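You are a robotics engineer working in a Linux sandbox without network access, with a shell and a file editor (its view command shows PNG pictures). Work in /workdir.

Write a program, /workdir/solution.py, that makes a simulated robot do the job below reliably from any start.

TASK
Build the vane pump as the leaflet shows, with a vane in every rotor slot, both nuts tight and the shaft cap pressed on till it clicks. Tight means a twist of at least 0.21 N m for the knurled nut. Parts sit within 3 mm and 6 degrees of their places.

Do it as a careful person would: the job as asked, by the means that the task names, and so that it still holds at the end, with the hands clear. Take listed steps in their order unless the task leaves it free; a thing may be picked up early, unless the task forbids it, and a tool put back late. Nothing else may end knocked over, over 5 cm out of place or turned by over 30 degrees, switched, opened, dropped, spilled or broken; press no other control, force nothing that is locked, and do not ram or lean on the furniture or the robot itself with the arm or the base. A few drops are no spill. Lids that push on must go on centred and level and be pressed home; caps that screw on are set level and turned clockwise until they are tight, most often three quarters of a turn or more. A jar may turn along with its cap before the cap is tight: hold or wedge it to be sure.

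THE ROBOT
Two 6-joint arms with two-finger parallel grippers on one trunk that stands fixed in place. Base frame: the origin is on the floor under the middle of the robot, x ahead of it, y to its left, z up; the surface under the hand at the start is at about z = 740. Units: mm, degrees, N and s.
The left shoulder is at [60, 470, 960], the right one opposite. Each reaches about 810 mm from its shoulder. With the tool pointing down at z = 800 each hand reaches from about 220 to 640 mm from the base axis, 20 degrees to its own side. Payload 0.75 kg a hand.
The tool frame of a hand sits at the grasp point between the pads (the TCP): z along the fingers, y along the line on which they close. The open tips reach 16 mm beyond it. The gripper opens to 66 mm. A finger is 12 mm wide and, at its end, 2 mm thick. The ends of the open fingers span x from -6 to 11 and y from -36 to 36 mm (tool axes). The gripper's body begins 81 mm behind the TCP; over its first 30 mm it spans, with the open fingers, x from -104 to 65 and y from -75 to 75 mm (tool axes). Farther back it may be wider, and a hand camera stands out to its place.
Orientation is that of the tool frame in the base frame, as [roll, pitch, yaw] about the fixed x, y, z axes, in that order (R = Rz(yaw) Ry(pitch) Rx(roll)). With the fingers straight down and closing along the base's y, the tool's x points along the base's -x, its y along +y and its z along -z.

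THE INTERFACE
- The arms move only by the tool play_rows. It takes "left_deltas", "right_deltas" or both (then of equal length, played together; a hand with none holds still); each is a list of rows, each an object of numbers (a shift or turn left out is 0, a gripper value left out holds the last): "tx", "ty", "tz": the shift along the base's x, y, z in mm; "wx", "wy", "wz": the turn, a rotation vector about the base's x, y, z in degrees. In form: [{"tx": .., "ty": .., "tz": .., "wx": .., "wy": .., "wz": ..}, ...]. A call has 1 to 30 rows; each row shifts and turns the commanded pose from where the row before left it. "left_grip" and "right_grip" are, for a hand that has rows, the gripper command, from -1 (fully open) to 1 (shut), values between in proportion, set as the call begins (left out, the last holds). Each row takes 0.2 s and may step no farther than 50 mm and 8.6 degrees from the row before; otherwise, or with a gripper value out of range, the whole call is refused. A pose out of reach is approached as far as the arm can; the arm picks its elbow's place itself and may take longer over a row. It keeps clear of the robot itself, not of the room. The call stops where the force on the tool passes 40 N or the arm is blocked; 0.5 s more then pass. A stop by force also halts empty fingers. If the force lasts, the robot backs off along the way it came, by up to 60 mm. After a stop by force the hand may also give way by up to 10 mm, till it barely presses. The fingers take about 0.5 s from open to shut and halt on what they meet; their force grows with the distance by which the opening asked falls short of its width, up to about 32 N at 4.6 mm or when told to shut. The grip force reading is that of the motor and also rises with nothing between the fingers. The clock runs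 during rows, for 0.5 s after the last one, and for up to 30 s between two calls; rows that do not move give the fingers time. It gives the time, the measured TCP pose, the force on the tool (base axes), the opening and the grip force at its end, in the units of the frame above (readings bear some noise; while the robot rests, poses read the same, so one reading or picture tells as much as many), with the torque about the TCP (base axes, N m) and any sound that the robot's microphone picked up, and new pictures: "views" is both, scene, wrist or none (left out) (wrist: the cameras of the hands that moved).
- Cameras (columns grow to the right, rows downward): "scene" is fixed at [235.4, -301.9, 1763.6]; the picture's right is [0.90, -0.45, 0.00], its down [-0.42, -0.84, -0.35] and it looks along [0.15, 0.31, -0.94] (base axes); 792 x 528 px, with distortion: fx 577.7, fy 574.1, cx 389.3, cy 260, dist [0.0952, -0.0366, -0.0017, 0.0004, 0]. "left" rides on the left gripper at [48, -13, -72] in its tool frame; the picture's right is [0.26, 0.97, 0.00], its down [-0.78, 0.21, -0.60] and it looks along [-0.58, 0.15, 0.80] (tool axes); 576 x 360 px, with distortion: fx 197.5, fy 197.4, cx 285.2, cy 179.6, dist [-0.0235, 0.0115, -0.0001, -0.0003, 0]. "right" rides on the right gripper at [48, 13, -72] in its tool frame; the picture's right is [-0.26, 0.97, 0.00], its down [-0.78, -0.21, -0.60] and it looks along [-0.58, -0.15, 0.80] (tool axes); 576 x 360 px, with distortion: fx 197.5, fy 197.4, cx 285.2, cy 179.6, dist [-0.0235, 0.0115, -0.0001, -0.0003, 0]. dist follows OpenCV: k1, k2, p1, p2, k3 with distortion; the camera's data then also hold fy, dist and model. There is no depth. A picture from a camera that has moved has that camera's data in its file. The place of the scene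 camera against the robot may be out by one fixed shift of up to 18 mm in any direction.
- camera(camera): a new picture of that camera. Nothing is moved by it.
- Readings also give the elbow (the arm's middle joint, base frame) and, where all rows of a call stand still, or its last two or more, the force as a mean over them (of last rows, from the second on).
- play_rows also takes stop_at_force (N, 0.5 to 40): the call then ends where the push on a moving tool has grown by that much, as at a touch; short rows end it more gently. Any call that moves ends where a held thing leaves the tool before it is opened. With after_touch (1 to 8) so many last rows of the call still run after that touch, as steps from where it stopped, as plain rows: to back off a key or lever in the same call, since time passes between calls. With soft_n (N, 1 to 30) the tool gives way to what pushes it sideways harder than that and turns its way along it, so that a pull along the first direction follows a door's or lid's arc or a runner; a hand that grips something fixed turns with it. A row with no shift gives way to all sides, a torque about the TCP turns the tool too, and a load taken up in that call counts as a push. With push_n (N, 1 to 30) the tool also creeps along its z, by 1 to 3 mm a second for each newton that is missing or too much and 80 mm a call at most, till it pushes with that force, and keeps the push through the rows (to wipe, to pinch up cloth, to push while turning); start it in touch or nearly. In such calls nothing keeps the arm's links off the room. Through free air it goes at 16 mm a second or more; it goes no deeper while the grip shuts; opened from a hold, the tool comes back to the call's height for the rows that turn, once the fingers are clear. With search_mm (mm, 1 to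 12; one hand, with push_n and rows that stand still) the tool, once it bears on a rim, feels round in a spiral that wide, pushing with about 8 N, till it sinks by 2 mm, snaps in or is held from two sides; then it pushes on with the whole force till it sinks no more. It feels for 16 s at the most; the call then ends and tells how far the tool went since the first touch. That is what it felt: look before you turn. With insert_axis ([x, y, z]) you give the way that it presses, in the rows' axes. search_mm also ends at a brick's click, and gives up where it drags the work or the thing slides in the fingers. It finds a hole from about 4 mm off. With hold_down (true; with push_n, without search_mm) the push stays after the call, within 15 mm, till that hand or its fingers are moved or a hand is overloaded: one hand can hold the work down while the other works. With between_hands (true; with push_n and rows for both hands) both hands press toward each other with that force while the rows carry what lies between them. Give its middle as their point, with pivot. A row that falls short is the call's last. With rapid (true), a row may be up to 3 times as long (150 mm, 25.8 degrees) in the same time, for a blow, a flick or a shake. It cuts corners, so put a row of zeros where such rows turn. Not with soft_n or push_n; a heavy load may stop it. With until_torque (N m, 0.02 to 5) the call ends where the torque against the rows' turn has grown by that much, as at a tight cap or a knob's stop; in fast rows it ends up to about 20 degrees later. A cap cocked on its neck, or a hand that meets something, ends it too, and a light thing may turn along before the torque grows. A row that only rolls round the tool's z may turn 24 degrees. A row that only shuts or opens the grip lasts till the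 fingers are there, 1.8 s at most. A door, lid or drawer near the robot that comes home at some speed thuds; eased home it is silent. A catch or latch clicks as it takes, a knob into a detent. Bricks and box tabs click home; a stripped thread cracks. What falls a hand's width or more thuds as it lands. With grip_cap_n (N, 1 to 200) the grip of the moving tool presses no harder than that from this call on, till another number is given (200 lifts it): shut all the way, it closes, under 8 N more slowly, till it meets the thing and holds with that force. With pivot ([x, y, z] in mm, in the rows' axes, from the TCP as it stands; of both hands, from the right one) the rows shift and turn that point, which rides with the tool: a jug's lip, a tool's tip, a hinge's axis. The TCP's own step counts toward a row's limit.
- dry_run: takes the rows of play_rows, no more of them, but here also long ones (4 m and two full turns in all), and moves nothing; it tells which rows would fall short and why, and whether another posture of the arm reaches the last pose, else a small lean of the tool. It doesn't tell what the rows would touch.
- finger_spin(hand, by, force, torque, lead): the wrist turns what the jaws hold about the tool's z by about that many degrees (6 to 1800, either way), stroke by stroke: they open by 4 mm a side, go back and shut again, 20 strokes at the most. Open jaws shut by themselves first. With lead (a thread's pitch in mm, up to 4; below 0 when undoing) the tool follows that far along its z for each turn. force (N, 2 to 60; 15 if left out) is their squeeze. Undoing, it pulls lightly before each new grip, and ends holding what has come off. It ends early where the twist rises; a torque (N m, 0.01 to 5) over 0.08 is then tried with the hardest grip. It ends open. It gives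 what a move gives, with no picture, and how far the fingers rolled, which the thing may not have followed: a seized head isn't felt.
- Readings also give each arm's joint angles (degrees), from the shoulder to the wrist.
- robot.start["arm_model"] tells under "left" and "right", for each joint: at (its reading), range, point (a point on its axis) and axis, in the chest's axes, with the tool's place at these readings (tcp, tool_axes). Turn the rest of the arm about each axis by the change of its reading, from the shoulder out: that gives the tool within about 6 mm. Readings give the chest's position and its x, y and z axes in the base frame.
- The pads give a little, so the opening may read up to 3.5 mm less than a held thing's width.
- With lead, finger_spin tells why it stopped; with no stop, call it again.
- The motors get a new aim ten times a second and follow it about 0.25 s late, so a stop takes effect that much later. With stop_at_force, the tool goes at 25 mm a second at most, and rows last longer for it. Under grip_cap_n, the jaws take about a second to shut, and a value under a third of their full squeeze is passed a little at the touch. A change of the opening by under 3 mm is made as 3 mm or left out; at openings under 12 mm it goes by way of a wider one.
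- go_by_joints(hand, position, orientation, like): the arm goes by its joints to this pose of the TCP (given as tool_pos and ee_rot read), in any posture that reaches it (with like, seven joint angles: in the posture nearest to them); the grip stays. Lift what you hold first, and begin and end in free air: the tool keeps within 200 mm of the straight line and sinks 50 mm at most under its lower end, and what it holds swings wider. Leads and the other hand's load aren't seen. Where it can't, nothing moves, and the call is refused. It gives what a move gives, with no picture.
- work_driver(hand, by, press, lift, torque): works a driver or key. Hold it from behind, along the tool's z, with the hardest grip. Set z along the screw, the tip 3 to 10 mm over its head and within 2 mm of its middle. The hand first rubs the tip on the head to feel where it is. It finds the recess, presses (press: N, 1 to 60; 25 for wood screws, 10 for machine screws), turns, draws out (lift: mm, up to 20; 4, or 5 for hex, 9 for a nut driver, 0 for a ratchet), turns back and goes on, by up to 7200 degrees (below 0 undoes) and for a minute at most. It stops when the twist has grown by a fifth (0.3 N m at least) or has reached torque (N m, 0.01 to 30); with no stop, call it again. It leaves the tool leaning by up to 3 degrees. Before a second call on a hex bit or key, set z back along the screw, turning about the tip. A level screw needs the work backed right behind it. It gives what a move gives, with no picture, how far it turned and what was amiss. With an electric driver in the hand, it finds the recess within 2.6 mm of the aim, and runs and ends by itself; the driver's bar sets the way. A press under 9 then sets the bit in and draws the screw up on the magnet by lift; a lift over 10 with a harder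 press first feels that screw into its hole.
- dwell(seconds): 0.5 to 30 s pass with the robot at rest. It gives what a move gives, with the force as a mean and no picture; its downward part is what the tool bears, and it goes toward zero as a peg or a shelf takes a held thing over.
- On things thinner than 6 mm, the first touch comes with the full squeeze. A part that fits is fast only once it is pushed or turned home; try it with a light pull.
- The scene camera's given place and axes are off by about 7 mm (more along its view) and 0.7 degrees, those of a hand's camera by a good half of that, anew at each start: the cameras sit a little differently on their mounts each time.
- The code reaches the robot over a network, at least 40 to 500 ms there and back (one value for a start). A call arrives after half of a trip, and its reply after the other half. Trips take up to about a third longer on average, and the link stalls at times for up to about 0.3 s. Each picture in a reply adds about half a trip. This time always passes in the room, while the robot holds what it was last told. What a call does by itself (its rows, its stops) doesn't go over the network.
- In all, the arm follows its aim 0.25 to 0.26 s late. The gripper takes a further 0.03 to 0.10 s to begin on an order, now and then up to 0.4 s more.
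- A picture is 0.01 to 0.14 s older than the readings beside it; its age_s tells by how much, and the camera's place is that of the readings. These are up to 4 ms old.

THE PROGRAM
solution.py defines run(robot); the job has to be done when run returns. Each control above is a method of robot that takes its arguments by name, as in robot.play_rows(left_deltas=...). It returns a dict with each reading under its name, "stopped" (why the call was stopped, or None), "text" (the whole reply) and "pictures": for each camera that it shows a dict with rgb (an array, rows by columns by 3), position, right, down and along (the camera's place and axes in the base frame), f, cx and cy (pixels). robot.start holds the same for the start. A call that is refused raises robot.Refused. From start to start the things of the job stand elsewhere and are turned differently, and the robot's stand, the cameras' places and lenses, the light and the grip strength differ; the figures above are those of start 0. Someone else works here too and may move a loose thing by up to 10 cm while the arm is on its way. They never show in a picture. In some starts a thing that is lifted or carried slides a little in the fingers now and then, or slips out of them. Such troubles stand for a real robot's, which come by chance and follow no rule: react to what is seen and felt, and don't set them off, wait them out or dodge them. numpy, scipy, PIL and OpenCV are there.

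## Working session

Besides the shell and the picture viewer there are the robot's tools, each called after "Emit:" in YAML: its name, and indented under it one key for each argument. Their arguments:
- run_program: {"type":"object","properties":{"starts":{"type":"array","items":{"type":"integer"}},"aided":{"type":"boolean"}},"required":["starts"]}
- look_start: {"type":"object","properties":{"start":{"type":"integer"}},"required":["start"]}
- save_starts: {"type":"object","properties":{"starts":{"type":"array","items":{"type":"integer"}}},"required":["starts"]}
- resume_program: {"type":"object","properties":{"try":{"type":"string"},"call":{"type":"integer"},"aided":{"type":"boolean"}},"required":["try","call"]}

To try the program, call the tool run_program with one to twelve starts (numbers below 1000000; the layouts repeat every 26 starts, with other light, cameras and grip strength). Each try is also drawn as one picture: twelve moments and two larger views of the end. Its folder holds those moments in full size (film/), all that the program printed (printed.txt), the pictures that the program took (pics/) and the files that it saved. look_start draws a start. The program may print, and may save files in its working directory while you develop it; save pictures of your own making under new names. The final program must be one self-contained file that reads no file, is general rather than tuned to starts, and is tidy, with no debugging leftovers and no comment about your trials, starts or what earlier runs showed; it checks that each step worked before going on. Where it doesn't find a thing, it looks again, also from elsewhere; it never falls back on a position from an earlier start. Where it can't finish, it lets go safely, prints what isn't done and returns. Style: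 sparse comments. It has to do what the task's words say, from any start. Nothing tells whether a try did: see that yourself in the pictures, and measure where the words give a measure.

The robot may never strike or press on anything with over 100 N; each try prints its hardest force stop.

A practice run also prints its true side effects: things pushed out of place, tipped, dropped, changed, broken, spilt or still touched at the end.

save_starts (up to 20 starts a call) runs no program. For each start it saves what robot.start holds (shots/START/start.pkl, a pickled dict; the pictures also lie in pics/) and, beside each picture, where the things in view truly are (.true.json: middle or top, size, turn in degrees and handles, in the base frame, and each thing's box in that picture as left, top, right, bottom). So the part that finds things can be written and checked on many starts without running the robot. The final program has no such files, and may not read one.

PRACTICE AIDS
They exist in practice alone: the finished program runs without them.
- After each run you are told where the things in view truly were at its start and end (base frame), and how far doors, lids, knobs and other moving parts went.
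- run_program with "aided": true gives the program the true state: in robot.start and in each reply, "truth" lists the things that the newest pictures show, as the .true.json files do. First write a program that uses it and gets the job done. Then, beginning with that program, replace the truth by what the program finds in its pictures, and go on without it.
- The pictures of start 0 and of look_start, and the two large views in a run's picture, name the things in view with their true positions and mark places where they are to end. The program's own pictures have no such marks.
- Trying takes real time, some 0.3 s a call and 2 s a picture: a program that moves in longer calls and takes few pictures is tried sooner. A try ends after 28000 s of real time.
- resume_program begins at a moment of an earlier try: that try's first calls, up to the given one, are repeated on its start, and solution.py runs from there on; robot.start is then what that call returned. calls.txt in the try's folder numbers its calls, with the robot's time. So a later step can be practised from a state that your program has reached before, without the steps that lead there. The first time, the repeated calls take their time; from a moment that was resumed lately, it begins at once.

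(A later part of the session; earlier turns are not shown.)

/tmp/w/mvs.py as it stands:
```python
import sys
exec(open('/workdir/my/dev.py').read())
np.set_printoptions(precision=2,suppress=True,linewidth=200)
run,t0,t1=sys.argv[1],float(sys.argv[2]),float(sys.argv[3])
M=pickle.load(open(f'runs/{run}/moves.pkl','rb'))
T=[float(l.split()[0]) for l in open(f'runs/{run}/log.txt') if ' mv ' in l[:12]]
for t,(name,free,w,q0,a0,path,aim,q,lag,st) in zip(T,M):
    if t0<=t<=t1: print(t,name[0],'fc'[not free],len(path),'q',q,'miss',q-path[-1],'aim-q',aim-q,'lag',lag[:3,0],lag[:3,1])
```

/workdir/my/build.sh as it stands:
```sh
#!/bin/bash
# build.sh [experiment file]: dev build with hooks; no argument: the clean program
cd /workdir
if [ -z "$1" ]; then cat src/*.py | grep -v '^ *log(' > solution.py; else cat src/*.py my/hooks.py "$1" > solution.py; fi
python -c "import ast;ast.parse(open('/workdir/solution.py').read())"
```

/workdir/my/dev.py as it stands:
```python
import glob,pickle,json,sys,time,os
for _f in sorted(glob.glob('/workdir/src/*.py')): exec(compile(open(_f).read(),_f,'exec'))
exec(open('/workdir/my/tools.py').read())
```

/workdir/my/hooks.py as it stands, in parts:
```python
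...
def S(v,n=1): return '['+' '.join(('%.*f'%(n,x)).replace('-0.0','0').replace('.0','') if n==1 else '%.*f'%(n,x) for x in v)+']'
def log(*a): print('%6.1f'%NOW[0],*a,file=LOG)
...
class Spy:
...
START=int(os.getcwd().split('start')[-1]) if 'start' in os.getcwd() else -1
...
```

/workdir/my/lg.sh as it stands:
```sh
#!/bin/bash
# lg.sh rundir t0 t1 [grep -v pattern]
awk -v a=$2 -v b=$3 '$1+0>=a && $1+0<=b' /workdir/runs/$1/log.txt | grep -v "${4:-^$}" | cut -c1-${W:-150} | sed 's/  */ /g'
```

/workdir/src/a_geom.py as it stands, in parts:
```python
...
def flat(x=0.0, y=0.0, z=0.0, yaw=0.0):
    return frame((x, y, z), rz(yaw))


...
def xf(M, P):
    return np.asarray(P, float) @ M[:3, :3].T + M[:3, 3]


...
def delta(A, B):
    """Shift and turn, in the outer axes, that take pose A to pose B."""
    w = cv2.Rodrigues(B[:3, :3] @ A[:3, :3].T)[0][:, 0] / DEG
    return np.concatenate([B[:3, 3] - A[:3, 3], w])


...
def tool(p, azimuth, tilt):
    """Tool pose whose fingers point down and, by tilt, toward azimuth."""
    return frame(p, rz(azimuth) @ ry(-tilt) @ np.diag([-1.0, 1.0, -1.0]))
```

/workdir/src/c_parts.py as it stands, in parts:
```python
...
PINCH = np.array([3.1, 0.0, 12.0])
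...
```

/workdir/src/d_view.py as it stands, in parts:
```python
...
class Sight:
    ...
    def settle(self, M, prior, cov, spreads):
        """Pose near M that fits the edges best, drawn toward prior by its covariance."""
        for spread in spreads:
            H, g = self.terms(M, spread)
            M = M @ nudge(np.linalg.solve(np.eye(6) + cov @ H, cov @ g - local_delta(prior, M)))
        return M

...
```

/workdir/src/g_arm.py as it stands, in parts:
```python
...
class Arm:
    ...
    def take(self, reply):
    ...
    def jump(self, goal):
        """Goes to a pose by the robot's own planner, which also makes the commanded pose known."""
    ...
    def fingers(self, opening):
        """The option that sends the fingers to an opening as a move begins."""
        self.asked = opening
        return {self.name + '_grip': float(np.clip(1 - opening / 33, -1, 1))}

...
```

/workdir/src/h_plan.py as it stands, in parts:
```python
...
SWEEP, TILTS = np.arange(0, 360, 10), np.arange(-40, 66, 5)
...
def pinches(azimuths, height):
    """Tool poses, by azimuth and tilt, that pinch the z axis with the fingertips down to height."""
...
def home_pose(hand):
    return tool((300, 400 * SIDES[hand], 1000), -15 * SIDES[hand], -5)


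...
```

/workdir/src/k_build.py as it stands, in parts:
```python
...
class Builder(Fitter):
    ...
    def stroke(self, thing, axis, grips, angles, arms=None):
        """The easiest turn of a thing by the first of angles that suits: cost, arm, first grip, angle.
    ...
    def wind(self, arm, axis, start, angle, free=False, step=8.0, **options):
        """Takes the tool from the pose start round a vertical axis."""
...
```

View /workdir/my/a.png

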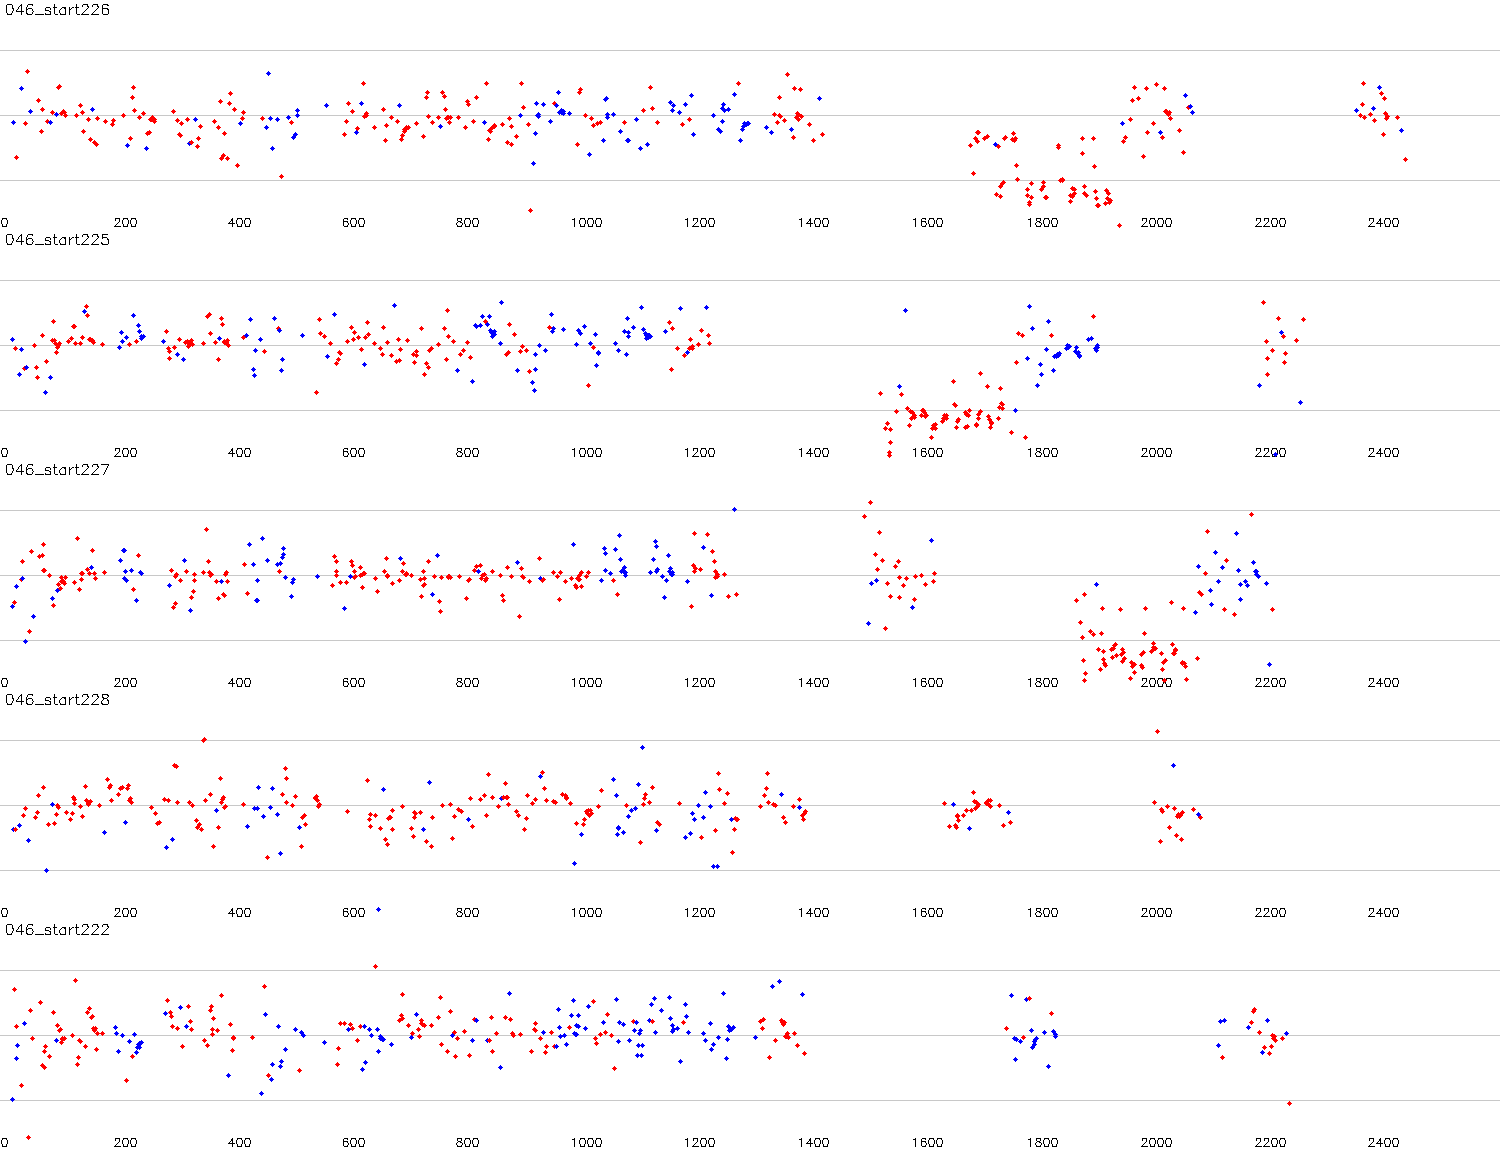

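```bash
cd /workdir && export OMP_NUM_THREADS=1 && for s in 225 226 227 222; do echo $s; grep -h "TEXT\|STOPPED" runs/046_start$s/log.txt | cut -c1-200 | awk '$1>1200' | head -8; done; python /tmp/w/mvs.py 046_start226 1430 1700 | cut -c1-175 | sed 's/  */ /g' | awk '{print}' | head -90
```

```text
225
2269.6 TEXT heard: snap
226
2446.2 TEXT heard: snap
227
1527.4 TEXT taken
1536.6 TEXT taken
1540.0 TEXT taken
2216.7 TEXT heard: snap
222
2130.2 STOPPED play_rows stopped in row 12 (left hand): the force on the tool passed its limit at 40 N (the readings are from after the stop); the commanded pose is now the measured one
2130.2 TEXT stops so far: 1, the hardest at 40 N
2130.2 TEXT stopped in row 12 (left hand): the force on the tool passed its limit at 40 N (the readings are from after the stop); the commanded pose is now the measured one
2131.0 TEXT stops so far: 1, the hardest at 40 N
2132.9 TEXT stops so far: 1, the hardest at 40 N
2134.4 TEXT stops so far: 1, the hardest at 40 N
2135.2 TEXT stops so far: 1, the hardest at 40 N
2136.9 TEXT stops so far: 1, the hardest at 40 N
1438.1 l f 43 q [ 25.97 57.61 42.25 64.72 75.46 -92.34] miss [-0.11 -0.29 0.63 -0.09 0.03 -0.17] aim-q [ 0.13 -0.12 -1.48 0.31 -0.25 0.03] lag [-0.04 -0.91 -0.47] [0.0
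1442.5 r f 5 q [ 33.84 52.53 39.89 21.49 87.92 -86.47] miss [ 0.02 -0.15 -0.05 0.06 -0.12 0.03] aim-q [-0.15 -0.57 0.12 0.2 -0.12 -0.28] lag [-0.05 -1.31 -0.31] [0.09
1449.3 r c 19 q [ 47.43 49.44 46.31 -18.51 82.61 81.51] miss [-0.08 -0.05 0.18 0.18 -0.01 0.14] aim-q [ 0.12 -0.35 -0.7 -0.07 0.16 -0.04] lag [-0.05 -1.26 -0.3 ] [0.0
1454.7 r c 19 q [ 33.94 52.16 41.12 21.63 87.15 -86.15] miss [ 0.11 -0.6 1.01 0.03 -0.8 -0. ] aim-q [-0.25 -0.08 -1.69 0.23 0.95 -0.25] lag [-0.05 -1.26 -0.3 ] [0.0
1460.0 r c 19 q [ 47.11 49.5 46.37 -17.99 82.34 81.07] miss [-0.18 -0.14 0.12 0.14 -0.39 -0.21] aim-q [ 0.22 -0.26 -0.64 -0.04 0.55 0.31] lag [-0.05 -1.26 -0.3 ] [0.0
1465.4 r c 19 q [ 33.92 52.76 40.24 21.54 87.7 -86.24] miss [ 0.17 0.01 -0.08 -0.12 -0.12 0.04] aim-q [-0.31 -0.68 -0.6 0.37 0.27 -0.29] lag [-0.05 -1.26 -0.3 ] [0.0
1472.3 r c 19 q [ 47.36 49.78 46.06 -18.53 82.63 81.57] miss [-0.08 0.52 -0.82 0.18 0.64 0.05] aim-q [ 0.12 -1.18 0.15 -0.33 -0.49 0.05] lag [-0.05 -1.26 -0.3 ] [0.0
1478.2 r c 19 q [ 33.85 52.55 40.82 21.63 87.25 -86.63] miss [ 0.13 -0.02 0.03 0.02 -0.23 -0.21] aim-q [-0.27 -0.65 -0.7 0.24 0.38 -0.03] lag [-0.05 -1.26 -0.3 ] [0.0
1483.6 r c 19 q [ 47.27 49.56 46.7 -18.21 82.02 81.47] miss [ 0.02 0.15 -0.23 -0.05 -0.25 0.08] aim-q [ 0.02 -0.81 -0.44 -0.1 0.4 0.02] lag [-0.05 -1.26 -0.3 ] [0.0
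1489.0 r c 19 q [ 33.89 52.64 40.89 21.65 87.31 -86.47] miss [ 0.21 0.15 -0.16 -0.01 -0.06 0.05] aim-q [-0.35 -0.83 -0.51 0.26 0.21 -0.29] lag [-0.05 -1.26 -0.3 ] [0.0
1494.3 r c 19 q [ 47.22 49.48 46.95 -18.01 81.81 81.54] miss [ 0.03 0.09 -0.03 0.16 -0.42 0.18] aim-q [ 0.01 -0.74 -0.64 -0.31 0.57 -0.08] lag [-0.05 -1.26 -0.3 ] [0.0
1499.8 r c 19 q [ 33.89 52. 41.99 21.54 86.45 -86.54] miss [ 0.26 -0.5 0.96 -0.12 -0.93 0.02] aim-q [-0.4 -0.17 -1.63 0.38 1.08 -0.27] lag [-0.05 -1.26 -0.3 ] [0.0
1505.2 r c 19 q [ 47.28 49.55 46.93 -18.22 81.81 81.84] miss [ 0.11 0.12 -0.09 -0.05 -0.34 0.48] aim-q [-0.07 -0.78 -0.59 -0.1 0.49 -0.38] lag [-0.05 -1.26 -0.3 ] [0.0
1510.5 r c 19 q [ 33.78 52.01 42.37 21.76 86.28 -86.72] miss [ 0.17 -0.56 1.34 0.1 -1.06 -0.11] aim-q [-0.31 -0.12 -2.02 0.16 1.21 -0.14] lag [-0.05 -1.26 -0.3 ] [0.0
1517.5 r c 19 q [ 47.38 49.46 47.39 -18.43 81.34 81.42] miss [ 0.24 0.14 0.3 -0.16 -0.42 0.39] aim-q [-0.2 -0.79 -0.97 0.01 0.57 -0.29] lag [-0.05 -1.26 -0.3 ] [0.0
1522.8 r c 19 q [ 33.82 52.37 41.66 21.75 86.53 -86.64] miss [ 0.23 -0.31 0.87 0.09 -0.87 -0.02] aim-q [-0.36 -0.36 -1.54 0.17 1.02 -0.23] lag [-0.05 -1.26 -0.3 ] [0.0
1528.2 r c 19 q [ 47.3 49.42 47.37 -18.31 81.38 81.86] miss [ 0.17 -0.06 0.41 -0.16 -0.74 0.57] aim-q [-0.13 -0.59 -1.08 0.01 0.89 -0.47] lag [-0.05 -1.26 -0.3 ] [0.0
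1533.6 r c 19 q [ 33.89 52.31 41.86 21.66 86.49 -86.61] miss [ 0.32 -0.34 0.94 -0.02 -0.87 0.04] aim-q [-0.46 -0.33 -1.61 0.27 1.02 -0.29] lag [-0.05 -1.26 -0.3 ] [0.0
1538.9 r c 19 q [ 47.19 49.46 47.44 -18.01 81.22 81.55] miss [ 0.11 -0.04 0.47 0.14 -0.85 0.29] aim-q [-0.07 -0.61 -1.14 -0.29 1. -0.19] lag [-0.05 -1.26 -0.3 ] [0.0
1544.4 r c 19 q [ 33.79 52.09 42.29 21.76 86.27 -86.71] miss [ 0.27 -0.62 1.44 0.09 -1.1 -0.01] aim-q [-0.41 -0.06 -2.12 0.17 1.25 -0.24] lag [-0.05 -1.26 -0.3 ] [0.0
1549.8 r c 19 q [ 47.33 49.47 47.41 -18.33 81.4 81.93] miss [ 0.28 -0.16 0.58 -0.18 -0.67 0.69] aim-q [-0.24 -0.5 -1.25 0.03 0.82 -0.59] lag [-0.05 -1.26 -0.3 ] [0.0
1555.1 r c 19 q [ 33.79 51.99 42.66 21.76 85.86 -86.9 ] miss [ 0.29 -0.87 2.01 0.08 -1.56 -0.2 ] aim-q [-0.42 0.19 -2.68 0.17 1.71 -0.05] lag [-0.05 -1.26 -0.3 ] [0.0
1562.0 r c 19 q [ 47.3 49.11 48.4 -18.31 80.34 81.61] miss [ 0.24 -0.25 1.19 0.09 -1.18 0.4 ] aim-q [-0.2 -0.4 -1.86 -0.23 1.33 -0.29] lag [-0.05 -1.26 -0.3 ] [0.0
1567.4 r c 19 q [ 33.88 52.01 42.65 21.66 85.93 -86.81] miss [ 0.39 -0.88 1.99 0. -1.41 -0.07] aim-q [-0.53 0.2 -2.67 0.26 1.55 -0.18] lag [-0.05 -1.26 -0.3 ] [0.0
1573.0 r c 19 q [ 47.29 49.74 47.12 -18.24 81.48 81.77] miss [ 0.31 -0.06 0.46 -0.1 -0.54 0.61] aim-q [-0.27 -0.6 -1.13 -0.05 0.69 -0.51] lag [-0.05 -1.26 -0.3 ] [0.0
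1578.5 r c 19 q [ 33.85 52.38 42. 21.66 86.2 -86.73] miss [ 0.41 -0.71 1.61 -0.03 -1.25 0.02] aim-q [-0.54 0.03 -2.29 0.28 1.4 -0.27] lag [-0.05 -1.26 -0.3 ] [0.0
1581.7 r c 8 q [ 38.19 38.09 68.75 10.31 56.74 -24.64] miss [ 0.45 0.12 0.19 -0.1 -0.52 0.14] aim-q [-0.41 -2.39 -0.12 -0.05 0.29 -0.04] lag [-0.05 -1.26 -0.3 ] [0.09
1584.8 r c 8 q [ 33.72 52.4 42.08 21.76 86.25 -86.9 ] miss [ 0.34 -0.61 1.5 0.08 -1.11 -0.04] aim-q [-0.47 -0.07 -2.17 0.18 1.26 -0.21] lag [-0.05 -1.26 -0.3 ] [0.09
1588.0 r c 8 q [ 38.08 37.86 69.21 10.48 56.58 -24.87] miss [ 0.32 -0.14 0.68 0.08 -0.68 -0.11] aim-q [-0.28 -2.13 -0.6 -0.23 0.45 0.22] lag [-0.05 -1.26 -0.3 ] [0.09
1591.4 r c 8 q [ 33.82 52.47 41.78 21.65 86.36 -86.81] miss [ 0.42 -0.58 1.25 -0.03 -1. 0.03] aim-q [-0.55 -0.1 -1.92 0.29 1.15 -0.28] lag [-0.05 -1.26 -0.3 ] [0.09
1596.0 r c 8 q [ 38.19 37.47 70.06 10.3 55.35 -24.29] miss [ 0.45 -0.23 1.07 0.02 -1.31 0.56] aim-q [-0.41 -2.04 -0.99 -0.17 1.08 -0.46] lag [-0.05 -1.26 -0.3 ] [0.09
1599.2 r c 8 q [ 33.73 51.97 42.93 21.76 85.61 -86.95] miss [ 0.35 -0.9 2.04 0.11 -1.43 -0.01] aim-q [-0.49 0.23 -2.72 0.15 1.58 -0.23] lag [-0.05 -1.26 -0.3 ] [0.09
1602.4 r c 8 q [ 38.12 37.62 69.82 10.5 55.74 -24.64] miss [ 0.36 -0.4 1.24 0.1 -1.37 0.15] aim-q [-0.32 -1.87 -1.17 -0.25 1.14 -0.05] lag [-0.05 -1.26 -0.3 ] [0.09
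1605.6 r c 8 q [ 33.73 52.34 42.27 21.66 86.03 -86.93] miss [ 0.34 -0.74 1.69 -0.03 -1.22 -0.04] aim-q [-0.47 0.06 -2.36 0.29 1.36 -0.21] lag [-0.05 -1.26 -0.3 ] [0.09
1608.8 r c 8 q [ 38.15 37.78 69.44 10.27 56.37 -25.38] miss [ 0.36 -0.29 0.9 -0.14 -0.77 -0.63] aim-q [-0.32 -1.98 -0.82 -0.01 0.54 0.73] lag [-0.05 -1.26 -0.3 ] [0.09
1612.0 r c 8 q [ 33.78 52.11 42.79 21.77 85.66 -86.81] miss [ 0.36 -0.99 2.22 0.08 -1.58 0.05] aim-q [-0.5 0.31 -2.9 0.18 1.73 -0.29] lag [-0.05 -1.26 -0.3 ] [0.09
1615.4 r c 8 q [ 38.14 38.06 69.08 10.39 56.52 -25.82] miss [ 0.37 -0.07 0.62 -0.02 -0.66 -1.06] aim-q [-0.33 -2.21 -0.55 -0.13 0.43 1.16] lag [-0.05 -1.26 -0.3 ] [0.09
1618.5 r c 8 q [ 33.79 52.22 42.49 21.65 85.79 -87.1 ] miss [ 0.38 -0.97 2.11 -0.04 -1.56 -0.26] aim-q [-0.51 0.29 -2.79 0.3 1.71 0.01] lag [-0.05 -1.26 -0.3 ] [0.09
1623.2 r c 8 q [ 38.14 37.74 69.64 10.28 56. -25.71] miss [ 0.39 -0.09 0.79 -0.05 -0.66 -0.89] aim-q [-0.35 -2.18 -0.72 -0.1 0.43 0.99] lag [-0.05 -1.26 -0.3 ] [0.09
1626.5 r c 8 q [ 33.75 52.46 41.99 21.64 85.97 -86.85] miss [ 0.35 -0.58 1.39 -0.03 -1.14 0.03] aim-q [-0.49 -0.09 -2.06 0.29 1.29 -0.28] lag [-0.05 -1.26 -0.3 ] [0.09
1629.7 r c 8 q [ 38.09 37.99 69.15 10.51 56.57 -26.22] miss [ 0.29 0.01 0.44 0.1 -0.42 -1.45] aim-q [-0.25 -2.28 -0.36 -0.25 0.19 1.55] lag [-0.05 -1.26 -0.3 ] [0.09
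1632.9 r c 8 q [ 33.72 52.31 42.46 21.76 85.84 -86.91] miss [ 0.3 -0.64 1.61 0.06 -1.24 -0. ] aim-q [-0.43 -0.04 -2.28 0.2 1.39 -0.24] lag [-0.05 -1.26 -0.3 ] [0.09
1636.1 r c 8 q [ 38. 37.94 69.38 10.73 56.36 -26.17] miss [ 0.19 -0.06 0.74 0.32 -0.73 -1.44] aim-q [-0.15 -2.21 -0.66 -0.47 0.49 1.54] lag [-0.05 -1.26 -0.3 ] [0.09
1639.3 r c 8 q [ 33.82 52.47 41.98 21.66 86.24 -86.78] miss [ 0.38 -0.49 1.21 -0.05 -0.91 0.09] aim-q [-0.52 -0.19 -1.88 0.3 1.06 -0.34] lag [-0.05 -1.26 -0.3 ] [0.09
1642.5 r c 8 q [ 38.06 37.97 69.16 10.59 56.62 -26.19] miss [ 0.27 -0.04 0.52 0.18 -0.47 -1.43] aim-q [-0.23 -2.23 -0.44 -0.32 0.23 1.53] lag [-0.05 -1.26 -0.3 ] [0.09
1645.7 r c 8 q [ 33.81 52.11 42.78 21.68 85.8 -86.87] miss [ 0.39 -0.86 2.01 -0.04 -1.35 0.03] aim-q [-0.52 0.18 -2.68 0.29 1.5 -0.28] lag [-0.05 -1.26 -0.3 ] [0.09
1650.5 r c 8 q [ 38.17 37.79 69.65 10.44 55.8 -26.26] miss [ 0.47 -0.13 1.01 -0.02 -1.05 -1.15] aim-q [-0.43 -2.14 -0.94 -0.13 0.81 1.25] lag [-0.05 -1.26 -0.3 ] [0.09
1653.6 r c 8 q [ 33.75 52.44 42.07 21.55 86.06 -86.96] miss [ 0.37 -0.64 1.58 -0.18 -1.14 0.02] aim-q [-0.5 -0.04 -2.25 0.44 1.29 -0.27] lag [-0.05 -1.26 -0.3 ] [0.09
1656.8 r c 8 q [ 38.1 37.97 69.07 10.46 56.65 -26.07] miss [ 0.3 -0.06 0.56 0.05 -0.48 -1.29] aim-q [-0.26 -2.21 -0.48 -0.2 0.25 1.4 ] lag [-0.05 -1.26 -0.3 ] [0.09
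1659.9 r c 8 q [ 33.8 52.5 41.95 21.67 86.28 -86.62] miss [ 0.36 -0.56 1.42 -0.05 -0.97 0.24] aim-q [-0.5 -0.11 -2.09 0.3 1.12 -0.49] lag [-0.05 -1.26 -0.3 ] [0.09
1663.1 r c 8 q [ 38.07 38.03 68.93 10.56 56.78 -26.14] miss [ 0.28 -0.03 0.44 0.15 -0.38 -1.38] aim-q [-0.24 -2.24 -0.37 -0.3 0.15 1.48] lag [-0.05 -1.26 -0.3 ] [0.09
1666.2 r c 8 q [ 33.79 52.44 42.15 21.66 86.03 -86.87] miss [ 0.36 -0.65 1.65 -0.06 -1.26 -0.01] aim-q [-0.5 -0.03 -2.33 0.31 1.4 -0.24] lag [-0.05 -1.26 -0.3 ] [0.09
1669.4 r c 8 q [ 38.06 38. 68.98 10.58 56.89 -26.35] miss [ 0.26 -0.03 0.48 0.17 -0.3 -1.6 ] aim-q [-0.22 -2.24 -0.41 -0.32 0.06 1.7 ] lag [-0.05 -1.26 -0.3 ] [0.09
1672.6 r c 8 q [ 33.79 52.27 42.33 21.56 85.98 -86.77] miss [ 0.37 -0.77 1.8 -0.16 -1.31 0.09] aim-q [-0.5 0.1 -2.47 0.41 1.46 -0.34] lag [-0.05 -1.26 -0.3 ] [0.09
1677.2 r c 8 q [ 38.19 37.79 69.43 10.26 56.16 -26. ] miss [ 0.45 0.02 0.6 -0.13 -0.55 -1.17] aim-q [-0.41 -2.29 -0.52 -0.02 0.31 1.27] lag [-0.05 -1.26 -0.3 ] [0.09
1680.6 r c 8 q [ 33.8 52.35 42.14 21.65 86.05 -86.91] miss [ 0.39 -0.61 1.47 -0.07 -1.04 -0.02] aim-q [-0.52 -0.07 -2.15 0.33 1.19 -0.23] lag [-0.05 -1.26 -0.3 ] [0.09
1683.8 r c 8 q [ 38.08 37.86 69.27 10.53 56.38 -26.62] miss [ 0.3 -0.15 0.69 0.11 -0.68 -1.84] aim-q [-0.26 -2.12 -0.61 -0.25 0.45 1.94] lag [-0.05 -1.26 -0.3 ] [0.09
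1687.0 r c 8 q [ 33.71 52.22 42.39 21.65 85.89 -86.86] miss [ 0.29 -0.79 1.74 -0.08 -1.28 0.04] aim-q [-0.43 0.11 -2.42 0.33 1.43 -0.29] lag [-0.05 -1.26 -0.3 ] [0.09
1690.2 r c 8 q [ 38.07 37.96 69.09 10.59 56.6 -26.37] miss [ 0.24 -0.09 0.51 0.17 -0.46 -1.63] aim-q [-0.19 -2.18 -0.43 -0.32 0.22 1.73] lag [-0.05 -1.26 -0.3 ] [0.09
1693.4 r c 8 q [ 33.8 52.17 42.67 21.67 85.79 -86.95] miss [ 0.35 -0.83 1.95 -0.07 -1.33 -0.06] aim-q [-0.48 0.16 -2.63 0.32 1.48 -0.19] lag [-0.05 -1.26 -0.3 ] [0.09
1696.6 r c 8 q [ 38.12 37.82 69.4 10.44 56.36 -26.45] miss [ 0.31 -0.27 0.95 0.03 -0.79 -1.71] aim-q [-0.26 -2. -0.88 -0.18 0.55 1.81] lag [-0.05 -1.26 -0.3 ] [0.09
```

```bash
cd /workdir && for s in 222 223 224 225 226 227 228 229 230 231 233; do echo "== $s"; grep "NUT\|stroke" runs/046_start$s/log.txt | awk '/stroke/{if(l)print l; print; l=""; next} {l=$0} END{print l}' | cut -c1-125 | sed 's/  */ /g; s/TRUE.*//'; done; W=150 my/lg.sh 046_start222 2085 2140 "TEXT"
```

```text
== 222
1395.2 stroke right -50
1760.6 NUT 56 z 51.0 o 27.6 short 0.6 effort 1.4 850 [-0.8 1.3 -2.2] [-9 -10 -0] 
1834.1 stroke left -90
2123.9 NUT 36 z 51.0 o 27.6 short 0.8 effort 1.6 660.0 [5 0.1 -1.2] [-9 7 0] 
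2139.1 stroke left -30.0
2186.8 NUT 7 z 51.4 o 27.6 short 1.1 effort 1.7 840.0 [1.1 0.5 -0.2] [-9 7 -0] 
== 223
1633.7 stroke right -90
1924.6 NUT 36 z 51.0 o 27.6 short 0.9 effort 1.6 840.0 [-2.9 1.6 -2.3] [-8 -8 0] 
1987.0 stroke left -130
2267.1 NUT 31 z 51.0 o 27.1 short 1.8 effort 2.7 840.0 [2.8 -1.9 5] [7 -9 -1] 
== 224
1489.0 stroke left -90
1789.3 NUT 37 z 51.0 o 27.7 short 1.2 effort 2.6 840.0 [-3 0.7 4.8] [-9 7 -0] 
1860.7 stroke left -150
2117.1 NUT 26 z 51.2 o 27.7 short 2.1 effort 2.9 870.0 [-1.1 2.6 -2.3] [5 -6 -4] 
== 225
1226.9 stroke right -70
1540.0 NUT 43 z 51.0 o 27.5 short 0.7 effort 1.8 840.0 [2.6 -1.5 -1.6] [-7 -10 1] 
1910.0 stroke left -90
2204.8 NUT 37 z 51.0 o 27.4 short 0.3 effort 1.6 840.0 [1.9 4.2 0.5] [-7 4 -1] 
== 226
1420.2 stroke right -150
1696.6 NUT 29 z 51.0 o 27.5 short 1.8 effort 2.5 840.0 [2.7 -1.4 1.7] [6 4 -3] 
2070.9 stroke left -90
2374.8 NUT 36 z 51.0 o 27.5 short 1.6 effort 2.8 840.0 [1.4 -3.5 1.8] [-8 7 1] 
== 227
1272.0 stroke right -150
1511.5 NUT 26 z 51.0 o 27.6 short 1.8 effort 2.4 840.0 [-1.6 4.7 0.3] [10 10 -2] 
1618.3 stroke right -110
1885.1 NUT 32 z 51.0 o 27.3 short 1.4 effort 2.2 840.0 [3.2 -2 2.9] [-8 -9 -1] 
== 228
1393.1 stroke right -150
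1652.3 NUT 27 z 51.0 o 27.3 short 1.8 effort 2.2 840.0 [1.2 2.7 -1.9] [-10 -8 -0] 
1753.8 stroke right -150
2019.6 NUT 28 z 51.0 o 27.7 short 0.8 effort 1.4 840.0 [0.8 0.5 3.7] [12 11 -1] 
== 229
1537.7 stroke right -70
1862.8 NUT 43 z 51.0 o 27.4 short 1.3 effort 2.3 840.0 [0.6 2.1 -0.4] [-7 -7 0] 
1952.0 stroke left -70
2277.2 NUT 42 z 51.3 o 27.4 short 0.4 effort 1.7 850.0 [0.4 2.1 2.6] [-9 6 2] 
== 230
1326.2 stroke left -130
1586.8 NUT 30 z 51.0 o 27.8 short 1.4 effort 1.8 840.0 [4.2 -0.3 -0.4] [10 -10 -2] 
1644.2 stroke left -150
1894.3 NUT 28 z 51.0 o 27.6 short 0.9 effort 1.6 840.0 [3.4 1.3 -0.4] [-1 -0 0] 
== 231
1385.8 stroke right -70
1683.2 NUT 41 z 51.0 o 27.5 short 1.2 effort 2.1 840.0 [3.3 1.5 -2.4] [-7 -8 1] 
1762.0 stroke left -130
2031.9 NUT 30 z 51.0 o 27.7 short 1.3 effort 2.0 840.0 [2.7 3.4 -1.2] [9 -11 -1] 
== 233
1411.9 stroke right -150
1678.0 NUT 29 z 51.0 o 27.2 short 2.1 effort 2.8 840.0 [1.7 1.1 0.4] [12 8 -2] 
1744.2 stroke right -110
2021.3 NUT 33 z 51.0 o 27.5 short 0.7 effort 1.4 840.0 [0 0 -3.3] [-7 -8 0] 
2085.4 mv l 8 c [518 39 882] miss [-4.1 -0.1 3.6] 0.8 Fz 1
2085.4 NUT 30 z 51.3 o 27.4 short 0.6 effort 1.5 360.0 [5 0.3 -1.7] [-8 6 1] TRUE [517 35 865] yaw 87 tilt 0
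2088.6 mv l 8 c [517 36 882] miss [-6.2 0.9 1.7] 0.5 Fz -0
2091.7 mv l 8 c [518 39 882] miss [-5.2 0 2.3] 0.9 Fz 1
2091.7 NUT 31 z 51.1 o 27.4 short 0.8 effort 1.7 420.0 [5 0.1 -1.8] [-8 6 1] TRUE [517 35 865] yaw 87 tilt 0
2094.7 mv l 8 c [517 35 882] miss [-6 0.9 1.1] 0.4 Fz 0
2097.8 mv l 8 c [518 39 882] miss [-5.9 1.5 1.6] 0.9 Fz -1
2097.8 NUT 32 z 51.0 o 27.4 short 0.8 effort 1.8 480.0 [5 0 -1.4] [-9 7 -1] TRUE [517 35 865] yaw 87 tilt 0
2100.8 mv l 8 c [517 35 882] miss [-6.3 0.1 1.5] 0.5 Fz 0
2103.9 mv l 8 c [518 39 882] miss [-5.3 -0.3 2.6] 0.6 Fz 1
2103.9 NUT 33 z 51.0 o 27.4 short 0.5 effort 1.3 540.0 [5 0.3 -1.5] [-7 6 1] TRUE [517 35 865] yaw 86 tilt 0
2106.9 mv l 8 c [517 35 882] miss [-6.8 0.2 1.5] 0.6 Fz 0
2107.8 look 328 l[0.8 0.6 -0.4] r[0 0 0] body:0.81/177
2107.8 seen 51.5 0.71 TRUE [517 35 865] yaw 86 tilt 0
2111.4 mv l 8 c [518 39 883] miss [-4.8 0.9 1.3] 0.9 Fz 1
2111.4 NUT 34 z 51.3 o 27.4 short 0.6 effort 1.7 600.0 [5 0.5 -1.5] [-8 5 1] TRUE [517 35 865] yaw 86 tilt 0
2114.5 mv l 8 c [517 36 883] miss [-7.8 1 1.8] 0.7 Fz 0
2117.6 mv l 8 c [518 39 882] miss [-5.1 -0.1 3.3] 0.7 Fz -0
2117.6 NUT 35 z 51.1 o 27.6 short 0.5 effort 1.2 600.0 [5 0.2 -1.7] [-8 6 -0] TRUE [517 35 865] yaw 85 tilt 0
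2120.6 mv l 8 c [517 35 882] miss [-6.3 0.8 0.7] 0.4 Fz -0
2123.9 mv l 8 c [518 39 883] miss [-5.6 1 1.4] 1.0 Fz 0
2123.9 NUT 36 z 51.0 o 27.6 short 0.8 effort 1.6 660.0 [5 0.1 -1.2] [-9 7 0] TRUE [517 35 865] yaw 85 tilt 0
2126.9 mv l 8 c [517 35 883] miss [-7.7 1.2 1.1] 0.6 Fz -0
2130.2 STOPPED play_rows stopped in row 12 (left hand): the force on the tool passed its limit at 40 N (the readings are from after the stop); the com
2131.0 mv l 8 c [518 39 883] miss [-8 19.2 -3.1] 6.8 Fz 1
2131.0 PRINT tightening nut 2: the fingers have rolled off the nut
2132.9 mv l 5 c [510 58 903] miss [1.7 -0.4 -0.5] 0.4 Fz -5
2134.4 grip l 30 -> 30.0 [0.1 -0.6 1.4]
2136.9 grip r 50.5 -> 50.4 [-0.1 0.2 0.2]
2138.2 mv l 2 [515 60 936] miss [1.4 -1 2.9] 0.4 Fz -3
2139.1 look 329 l[0.9 -0.4 -1.8] body:0.62/135 nut:0.78/68
2139.1 PRINT FOUND True [515 36 865] t1 TRUE [517 35 865] yaw 79 tilt 0
2139.1 stroke left -30.0
```

```bash
cd /workdir && sed -n '1,3p;900,903p' runs/046_start226/calls.txt | cut -c1-400; ls runs/046_start226/pics | head -5; ls runs/046_start226 -la | head -20
```

```text
1 2.2 s go_by_joints
2 3.7 s play_rows
3 4.7 s play_rows
900 1857.2 s play_rows
901 1858.2 s play_rows
902 1859.9 s play_rows
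903 1860.8 s play_rows
000_left.json
000_left.png
000_right.json
000_right.png
000_scene.json
total 2172
drwxr-xr-x  7 agent agent    4096 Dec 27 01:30 .
drwxr-xr-x 55 agent agent    4096 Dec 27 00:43 ..
-rw-r--r--  1 agent agent   26636 Jan  1  1970 calls.txt
drwxr-xr-x  2 agent agent    4096 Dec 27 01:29 ck
drwxr-xr-x  2 agent agent    4096 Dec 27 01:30 film
-rw-r--r--  1 agent agent 1277855 Jan  1  1970 film.png
-rw-r--r--  1 agent agent   98192 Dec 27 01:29 log.txt
-rw-r--r--  1 agent agent  564034 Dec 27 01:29 moves.pkl
drwxr-xr-x  2 agent agent   20480 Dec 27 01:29 ov
drwxr-xr-x  2 agent agent   53248 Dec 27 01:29 pics
-rw-r--r--  1 agent agent       0 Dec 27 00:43 printed.txt
-rw-r--r--  1 agent agent  141319 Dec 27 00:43 solution.py
drwxr-xr-x  2 agent agent   12288 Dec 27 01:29 st
```

```bash
cd /workdir && cat > my/x13.py <<'E'

def run(robot):
    c=Builder(Spy(robot));arm=c.arms['right'];R=c.robot
    c.arms['left'].jump(home_pose('left'))
    start=tool((430,-120,960),-20,10)
    arm.jump(start)
    def at(): return S(arm.reading[:3,3],2)+' '+S(delta(start,arm.reading)[3:],2)
    if START%4==0:
        for key,v,n in (('ty',0.04,8),('ty',0.004,30),('wz',0.04,4),('wz',0.004,20),('ty',1.04,0)):
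            log('before',key,v,at())
            for _ in range(n): c.take(R.play_rows(right_deltas=[{key:v}]*30))
            log('after',key,v,v*30*n,at())
        return
    axis=flat(*xf(start,PINCH))
    best=c.stroke(c.nuts[0],axis,pinches(SWEEP,0),[-150],[arm]);log(best[0],best[3])
    grip=best[2];start=axis@grip;arm.jump(start)
    for k in range(14):
        o={} if START%4==2 else arm.fingers(0)
        c.wind(arm,axis,start,-150,wait=3,**o)
        o={} if START%4==2 else arm.fingers(44)
        c.wind(arm,axis,axis@flat(yaw=-150)@grip,150,wait=3,**o)
        log('AT',k,at(),S(arm.aim-arm.hand.q,2))
    arm.settle(arm.aim);log('AT settled',at(),S(arm.aim-arm.hand.q,2))
E
my/build.sh my/x13.py
```

```text
(no output)
```

Emit:
run_program:
  starts: [224,225,226]
  aided: true

```text
start 224: the program ran to its end; ended at 418 s after 64 calls; force stops 0; side effects: none; picture: runs/047_start224/film.png
truly, at the start (base frame, mm): bronze wear plate middle [420.0, 255.0, 762.0], turned -75.0 degrees; cam ring middle [312.0, 280.0, 756.0], turned 171.0 degrees; steel port plate middle [521.0, 283.0, 762.0], turned -75.0 degrees; pump cover middle [533.0, 433.0, 763.0], turned -157.0 degrees; dowel pin middle [475.0, -62.0, 778.0], turned -86.0 degrees; dowel pin middle [478.0, -102.0, 778.0], turned -86.0 degrees; pump shaft middle [481.0, -151.0, 791.0], turned -86.0 degrees; slotted rotor middle [481.0, -222.0, 777.0], turned -86.0 degrees; pump vane middle [393.0, -68.0, 770.0], turned 4.0 degrees; pump vane middle [396.0, -104.0, 770.0], turned 4.0 degrees; pump vane middle [398.0, -140.0, 770.0], turned 4.0 degrees; pump vane middle [401.0, -175.0, 770.0], turned 4.0 degrees; pump vane middle [404.0, -211.0, 770.0], turned 4.0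 degrees; pump vane middle [406.0, -247.0, 770.0], turned 4.0 degrees; knurled nut middle [557.0, -247.0, 751.0], turned 166.0 degrees; knurled nut middle [619.0, -300.0, 751.0], turned 12.0 degrees
truly, at the end (base frame, mm): bronze wear plate middle [420.0, 255.0, 762.0], turned -75.0 degrees; cam ring middle [312.0, 280.0, 756.0], turned 171.0 degrees; steel port plate middle [521.0, 283.0, 762.0], turned -75.0 degrees; pump cover middle [533.0, 433.0, 763.0], turned -157.0 degrees; dowel pin middle [475.0, -62.0, 778.0], turned -86.0 degrees; dowel pin middle [478.0, -102.0, 778.0], turned -86.0 degrees; pump shaft middle [481.0, -151.0, 791.0], turned -86.0 degrees; slotted rotor middle [481.0, -222.0, 777.0], turned -86.0 degrees; pump vane middle [393.0, -68.0, 770.0], turned 4.0 degrees; pump vane middle [396.0, -104.0, 770.0], turned 4.0 degrees; pump vane middle [398.0, -140.0, 770.0], turned 4.0 degrees; pump vane middle [401.0, -175.0, 770.0], turned 4.0 degrees; pump vane middle [404.0, -211.0, 770.0], turned 4.0 degrees; pump vane middle [406.0, -247.0, 770.0], turned 4.0 degrees; knurled nut middle [557.0, -247.0, 751.0], turned 166.0 degrees; knurled nut middle [619.0, -300.0, 751.0], turned 12.0 degrees

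start 225: the program ran to its end; ended at 156 s after 32 calls; force stops 0; side effects: none; picture: runs/047_start225/film.png
truly, at the start (base frame, mm): bronze wear plate middle [415.0, 189.0, 762.0], turned -84.0 degrees; cam ring middle [430.0, 48.0, 757.0], turned -46.0 degrees; steel port plate middle [519.0, 201.0, 762.0], turned -84.0 degrees; pump cover middle [504.0, 377.0, 763.0], turned -31.0 degrees; dowel pin middle [678.0, -151.0, 778.0], turned -116.0 degrees; dowel pin middle [661.0, -187.0, 778.0], turned -116.0 degrees; pump shaft middle [639.0, -232.0, 791.0], turned -116.0 degrees; slotted rotor middle [603.0, -292.0, 777.0], turned -116.0 degrees; pump vane middle [605.0, -115.0, 770.0], turned -26.0 degrees; pump vane middle [589.0, -148.0, 770.0], turned -26.0 degrees; pump vane middle [573.0, -180.0, 770.0], turned -26.0 degrees; pump vane middle [557.0, -212.0, 770.0], turned -26.0 degrees; pump vane middle [542.0, -245.0, 770.0], turned -26.0 degrees; pump vane middle [526.0, -277.0, 770.0], turned -26.0 degrees; knurled nut middle [368.0, -180.0, 751.0], turned 18.0 degrees; knurled nut middle [312.0, -314.0, 751.0], turned 110.0 degrees
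truly, at the end (base frame, mm): bronze wear plate middle [415.0, 189.0, 762.0], turned -84.0 degrees; cam ring middle [430.0, 48.0, 757.0], turned -46.0 degrees; steel port plate middle [519.0, 201.0, 762.0], turned -84.0 degrees; pump cover middle [504.0, 377.0, 763.0], turned -31.0 degrees; dowel pin middle [678.0, -151.0, 778.0], turned -116.0 degrees; dowel pin middle [661.0, -187.0, 778.0], turned -116.0 degrees; pump shaft middle [639.0, -232.0, 791.0], turned -116.0 degrees; slotted rotor middle [603.0, -292.0, 777.0], turned -116.0 degrees; pump vane middle [605.0, -115.0, 770.0], turned -26.0 degrees; pump vane middle [589.0, -148.0, 770.0], turned -26.0 degrees; pump vane middle [573.0, -180.0, 770.0], turned -26.0 degrees; pump vane middle [557.0, -212.0, 770.0], turned -26.0 degrees; pump vane middle [526.0, -277.0, 770.0], turned -26.0 degrees; knurled nut middle [368.0, -180.0, 751.0], turned 18.0 degrees; knurled nut middle [312.0, -314.0, 751.0], turned 110.0 degrees; shaft cap middle [436.0, -44.0, 748.0], turned 5.0 degrees

start 226: the program ran to its end; ended at 159 s after 32 calls; force stops 0; side effects: none; picture: runs/047_start226/film.png
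truly, at the start (base frame, mm): bronze wear plate middle [325.0, 133.0, 762.0], turned -99.0 degrees; cam ring middle [310.0, 348.0, 757.0], turned -120.0 degrees; steel port plate middle [427.0, 116.0, 762.0], turned -99.0 degrees; pump cover middle [447.0, 289.0, 764.0], turned -144.0 degrees; dowel pin middle [534.0, -162.0, 778.0], turned -69.0 degrees; dowel pin middle [548.0, -200.0, 778.0], turned -69.0 degrees; pump shaft middle [566.0, -246.0, 791.0], turned -69.0 degrees; slotted rotor middle [586.0, -314.0, 777.0], turned -69.0 degrees; pump vane middle [457.0, -192.0, 770.0], turned 21.0 degrees; pump vane middle [470.0, -226.0, 770.0], turned 21.0 degrees; pump vane middle [483.0, -259.0, 770.0], turned 21.0 degrees; pump vane middle [496.0, -293.0, 770.0], turned 21.0 degrees; pump vane middle [509.0, -326.0, 770.0], turned 21.0 degrees; pump vane middle [522.0, -360.0, 770.0], turned 21.0 degrees; knurled nut middle [345.0, -49.0, 751.0], turned 97.0 degrees; knurled nut middle [407.0, -457.0, 751.0], turned -166.0 degrees
truly, at the end (base frame, mm): bronze wear plate middle [325.0, 133.0, 762.0], turned -99.0 degrees; cam ring middle [310.0, 348.0, 757.0], turned -120.0 degrees; steel port plate middle [427.0, 116.0, 762.0], turned -99.0 degrees; pump cover middle [447.0, 289.0, 764.0], turned -144.0 degrees; dowel pin middle [534.0, -162.0, 778.0], turned -69.0 degrees; slotted rotor middle [586.0, -314.0, 777.0], turned -69.0 degrees; pump vane middle [457.0, -192.0, 770.0], turned 21.0 degrees; pump vane middle [470.0, -226.0, 770.0], turned 21.0 degrees; pump vane middle [483.0, -259.0, 770.0], turned 21.0 degrees; pump vane middle [496.0, -293.0, 770.0], turned 21.0 degrees; pump vane middle [509.0, -326.0, 770.0], turned 21.0 degrees;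 pump vane middle [522.0, -360.0, 770.0], turned 21.0 degrees; knurled nut middle [345.0, -49.0, 751.0], turned 97.0 degrees; shaft cap middle [666.0, -263.0, 748.0], turned -53.0 degrees; pump parts holder middle [529.0, -261.0, 753.0], turned -69.0 degrees; ribbed board middle [386.0, 189.0, 749.0], turned -99.0 degrees
```

```bash
cd /workdir; cat runs/047_start224/log.txt | cut -c1-150; grep AT runs/047_start225/log.txt | cut -c1-150;  grep AT runs/047_start226/log.txt | cut -c1-150
```

```text
   2.9 before ty 0.04 [425.50 -122.60 952.40] [-0.96 1.41 0.37]
  56.5 after ty 0.04 9.6 [428.20 -120.70 951.00] [-0.75 1.12 0.32]
  56.5 before ty 0.004 [428.20 -120.70 951.00] [-0.75 1.12 0.32]
 256.9 after ty 0.004 3.5999999999999996 [428.10 -120.80 950.30] [-0.84 1.15 0.30]
 256.9 before wz 0.04 [428.10 -120.80 950.30] [-0.84 1.15 0.30]
 283.6 after wz 0.04 4.8 [428.40 -120.80 947.80] [-1.20 1.11 4.55]
 283.6 before wz 0.004 [428.40 -120.80 947.80] [-1.20 1.11 4.55]
 417.4 after wz 0.004 2.4 [428.00 -120.80 949.70] [-1.07 0.86 4.68]
 417.4 before ty 1.04 [428.00 -120.80 949.70] [-1.07 0.86 4.68]
 417.4 after ty 1.04 0.0 [428.00 -120.80 949.70] [-1.07 0.86 4.68]
  16.6 AT 0 [428.20 -118.80 963.50] [-0.17 -0.10 0.00] [0.19 -1.95 -0.31 -0.01 -0.06 -0.09]
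  27.2 AT 1 [427.90 -118.00 964.40] [-0.04 -0.14 -0.10] [0.13 -1.91 -0.19 -0.08 -0.09 -0.24]
  37.8 AT 2 [427.80 -117.80 963.80] [0.01 -0.22 -0.20] [0.09 -1.86 -0.40 -0.05 0.16 -0.38]
  48.4 AT 3 [427.40 -117.80 963.80] [-0.12 -0.19 0.10] [0.04 -1.89 -0.35 0.02 0.02 -0.14]
  59.5 AT 4 [428.10 -117.00 964.60] [0.01 -0.22 0.10] [0.05 -2.03 0.05 -0.06 -0.11 -0.12]
  70.3 AT 5 [428.20 -118.30 964.40] [-0.04 -0.14 0.10] [0.18 -1.92 -0.19 -0.08 -0.09 0.00]
  80.9 AT 6 [428.30 -118.30 964.40] [-0.09 -0.05 -0.10] [0.19 -2.02 -0.02 -0.10 -0.26 -0.18]
  91.4 AT 7 [427.50 -117.90 964.60] [-0.04 -0.14 0.20] [0.09 -1.86 -0.25 -0.08 -0.09 0.02]
 102.2 AT 8 [428.40 -118.50 964.50] [-0.04 -0.14 0.10] [0.21 -1.92 -0.17 -0.08 -0.11 0.04]
 112.7 AT 9 [427.00 -117.50 964.00] [0.00 0.00 0.00] [0.07 -1.91 -0.28 -0.20 -0.08 -0.20]
 123.5 AT 10 [426.90 -118.40 965.10] [0.40 0.11 -0.30] [0.27 -1.56 -0.66 -0.16 0.14 -0.27]
 134.0 AT 11 [426.70 -117.50 965.40] [0.43 0.25 0.10] [0.23 -1.73 -0.31 -0.29 -0.11 0.10]
 144.7 AT 12 [427.00 -118.70 965.50] [0.38 0.34 0.10] [0.36 -1.67 -0.40 -0.31 -0.18 0.23]
 155.4 AT 13 [426.60 -118.50 965.30] [0.11 0.41 0.10] [0.26 -1.84 -0.15 -0.16 -0.50 0.11]
 156.2 AT settled [426.80 -117.30 965.20] [0.17 0.10 0.20] [0.11 -1.85 -0.15 0.01 -0.22 0.06]
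  17.4 AT 0 [428.70 -118.00 964.70] [-0.04 -0.14 0.00] [0.19 -2.05 0.10 -0.08 -0.24 -0.08]
  28.1 AT 1 [428.00 -118.20 964.50] [-0.04 -0.14 -0.10] [0.15 -1.90 -0.20 -0.08 -0.10 -0.22]
  39.1 AT 2 [428.50 -118.20 964.40] [0.00 -0.00 0.10] [0.24 -2.05 0.03 -0.20 -0.26 0.07]
  49.9 AT 3 [427.10 -116.40 964.50] [0.16 0.32 0.00] [0.12 -2.21 0.33 -0.14 -0.51 -0.13]
  60.7 AT 4 [427.10 -117.20 964.40] [0.16 0.32 -0.20] [0.18 -2.07 0.08 -0.14 -0.40 -0.26]
  71.7 AT 5 [427.10 -117.40 964.90] [0.25 0.37 -0.10] [0.24 -2.01 0.07 -0.24 -0.43 -0.10]
  82.4 AT 6 [426.80 -116.60 964.20] [0.16 0.32 -0.10] [0.11 -2.13 0.13 -0.14 -0.39 -0.24]
  93.2 AT 7 [427.70 -116.40 964.40] [0.30 0.29 0.00] [0.19 -2.21 0.31 -0.21 -0.37 -0.05]
 103.7 AT 8 [426.60 -117.20 965.00] [0.26 0.15 0.10] [0.12 -1.81 -0.25 -0.09 -0.14 -0.02]
 114.4 AT 9 [426.80 -116.30 965.20] [0.25 0.37 -0.10] [0.12 -2.14 0.35 -0.24 -0.57 -0.22]
 125.2 AT 10 [426.70 -116.50 965.00] [0.28 0.51 -0.10] [0.18 -2.16 0.33 -0.36 -0.62 -0.15]
 135.9 AT 11 [426.10 -117.40 964.80] [0.28 0.51 -0.30] [0.21 -1.90 -0.14 -0.36 -0.40 -0.32]
 146.7 AT 12 [426.00 -116.60 964.90] [0.23 0.60 -0.10] [0.14 -2.10 0.21 -0.38 -0.65 -0.19]
 157.4 AT 13 [426.50 -116.40 965.20] [0.33 0.42 -0.20] [0.15 -2.05 0.19 -0.33 -0.48 -0.29]
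 158.4 AT settled [426.80 -116.80 965.30] [0.21 0.24 0.00] [0.12 -1.99 0.11 -0.12 -0.42 -0.13]
```

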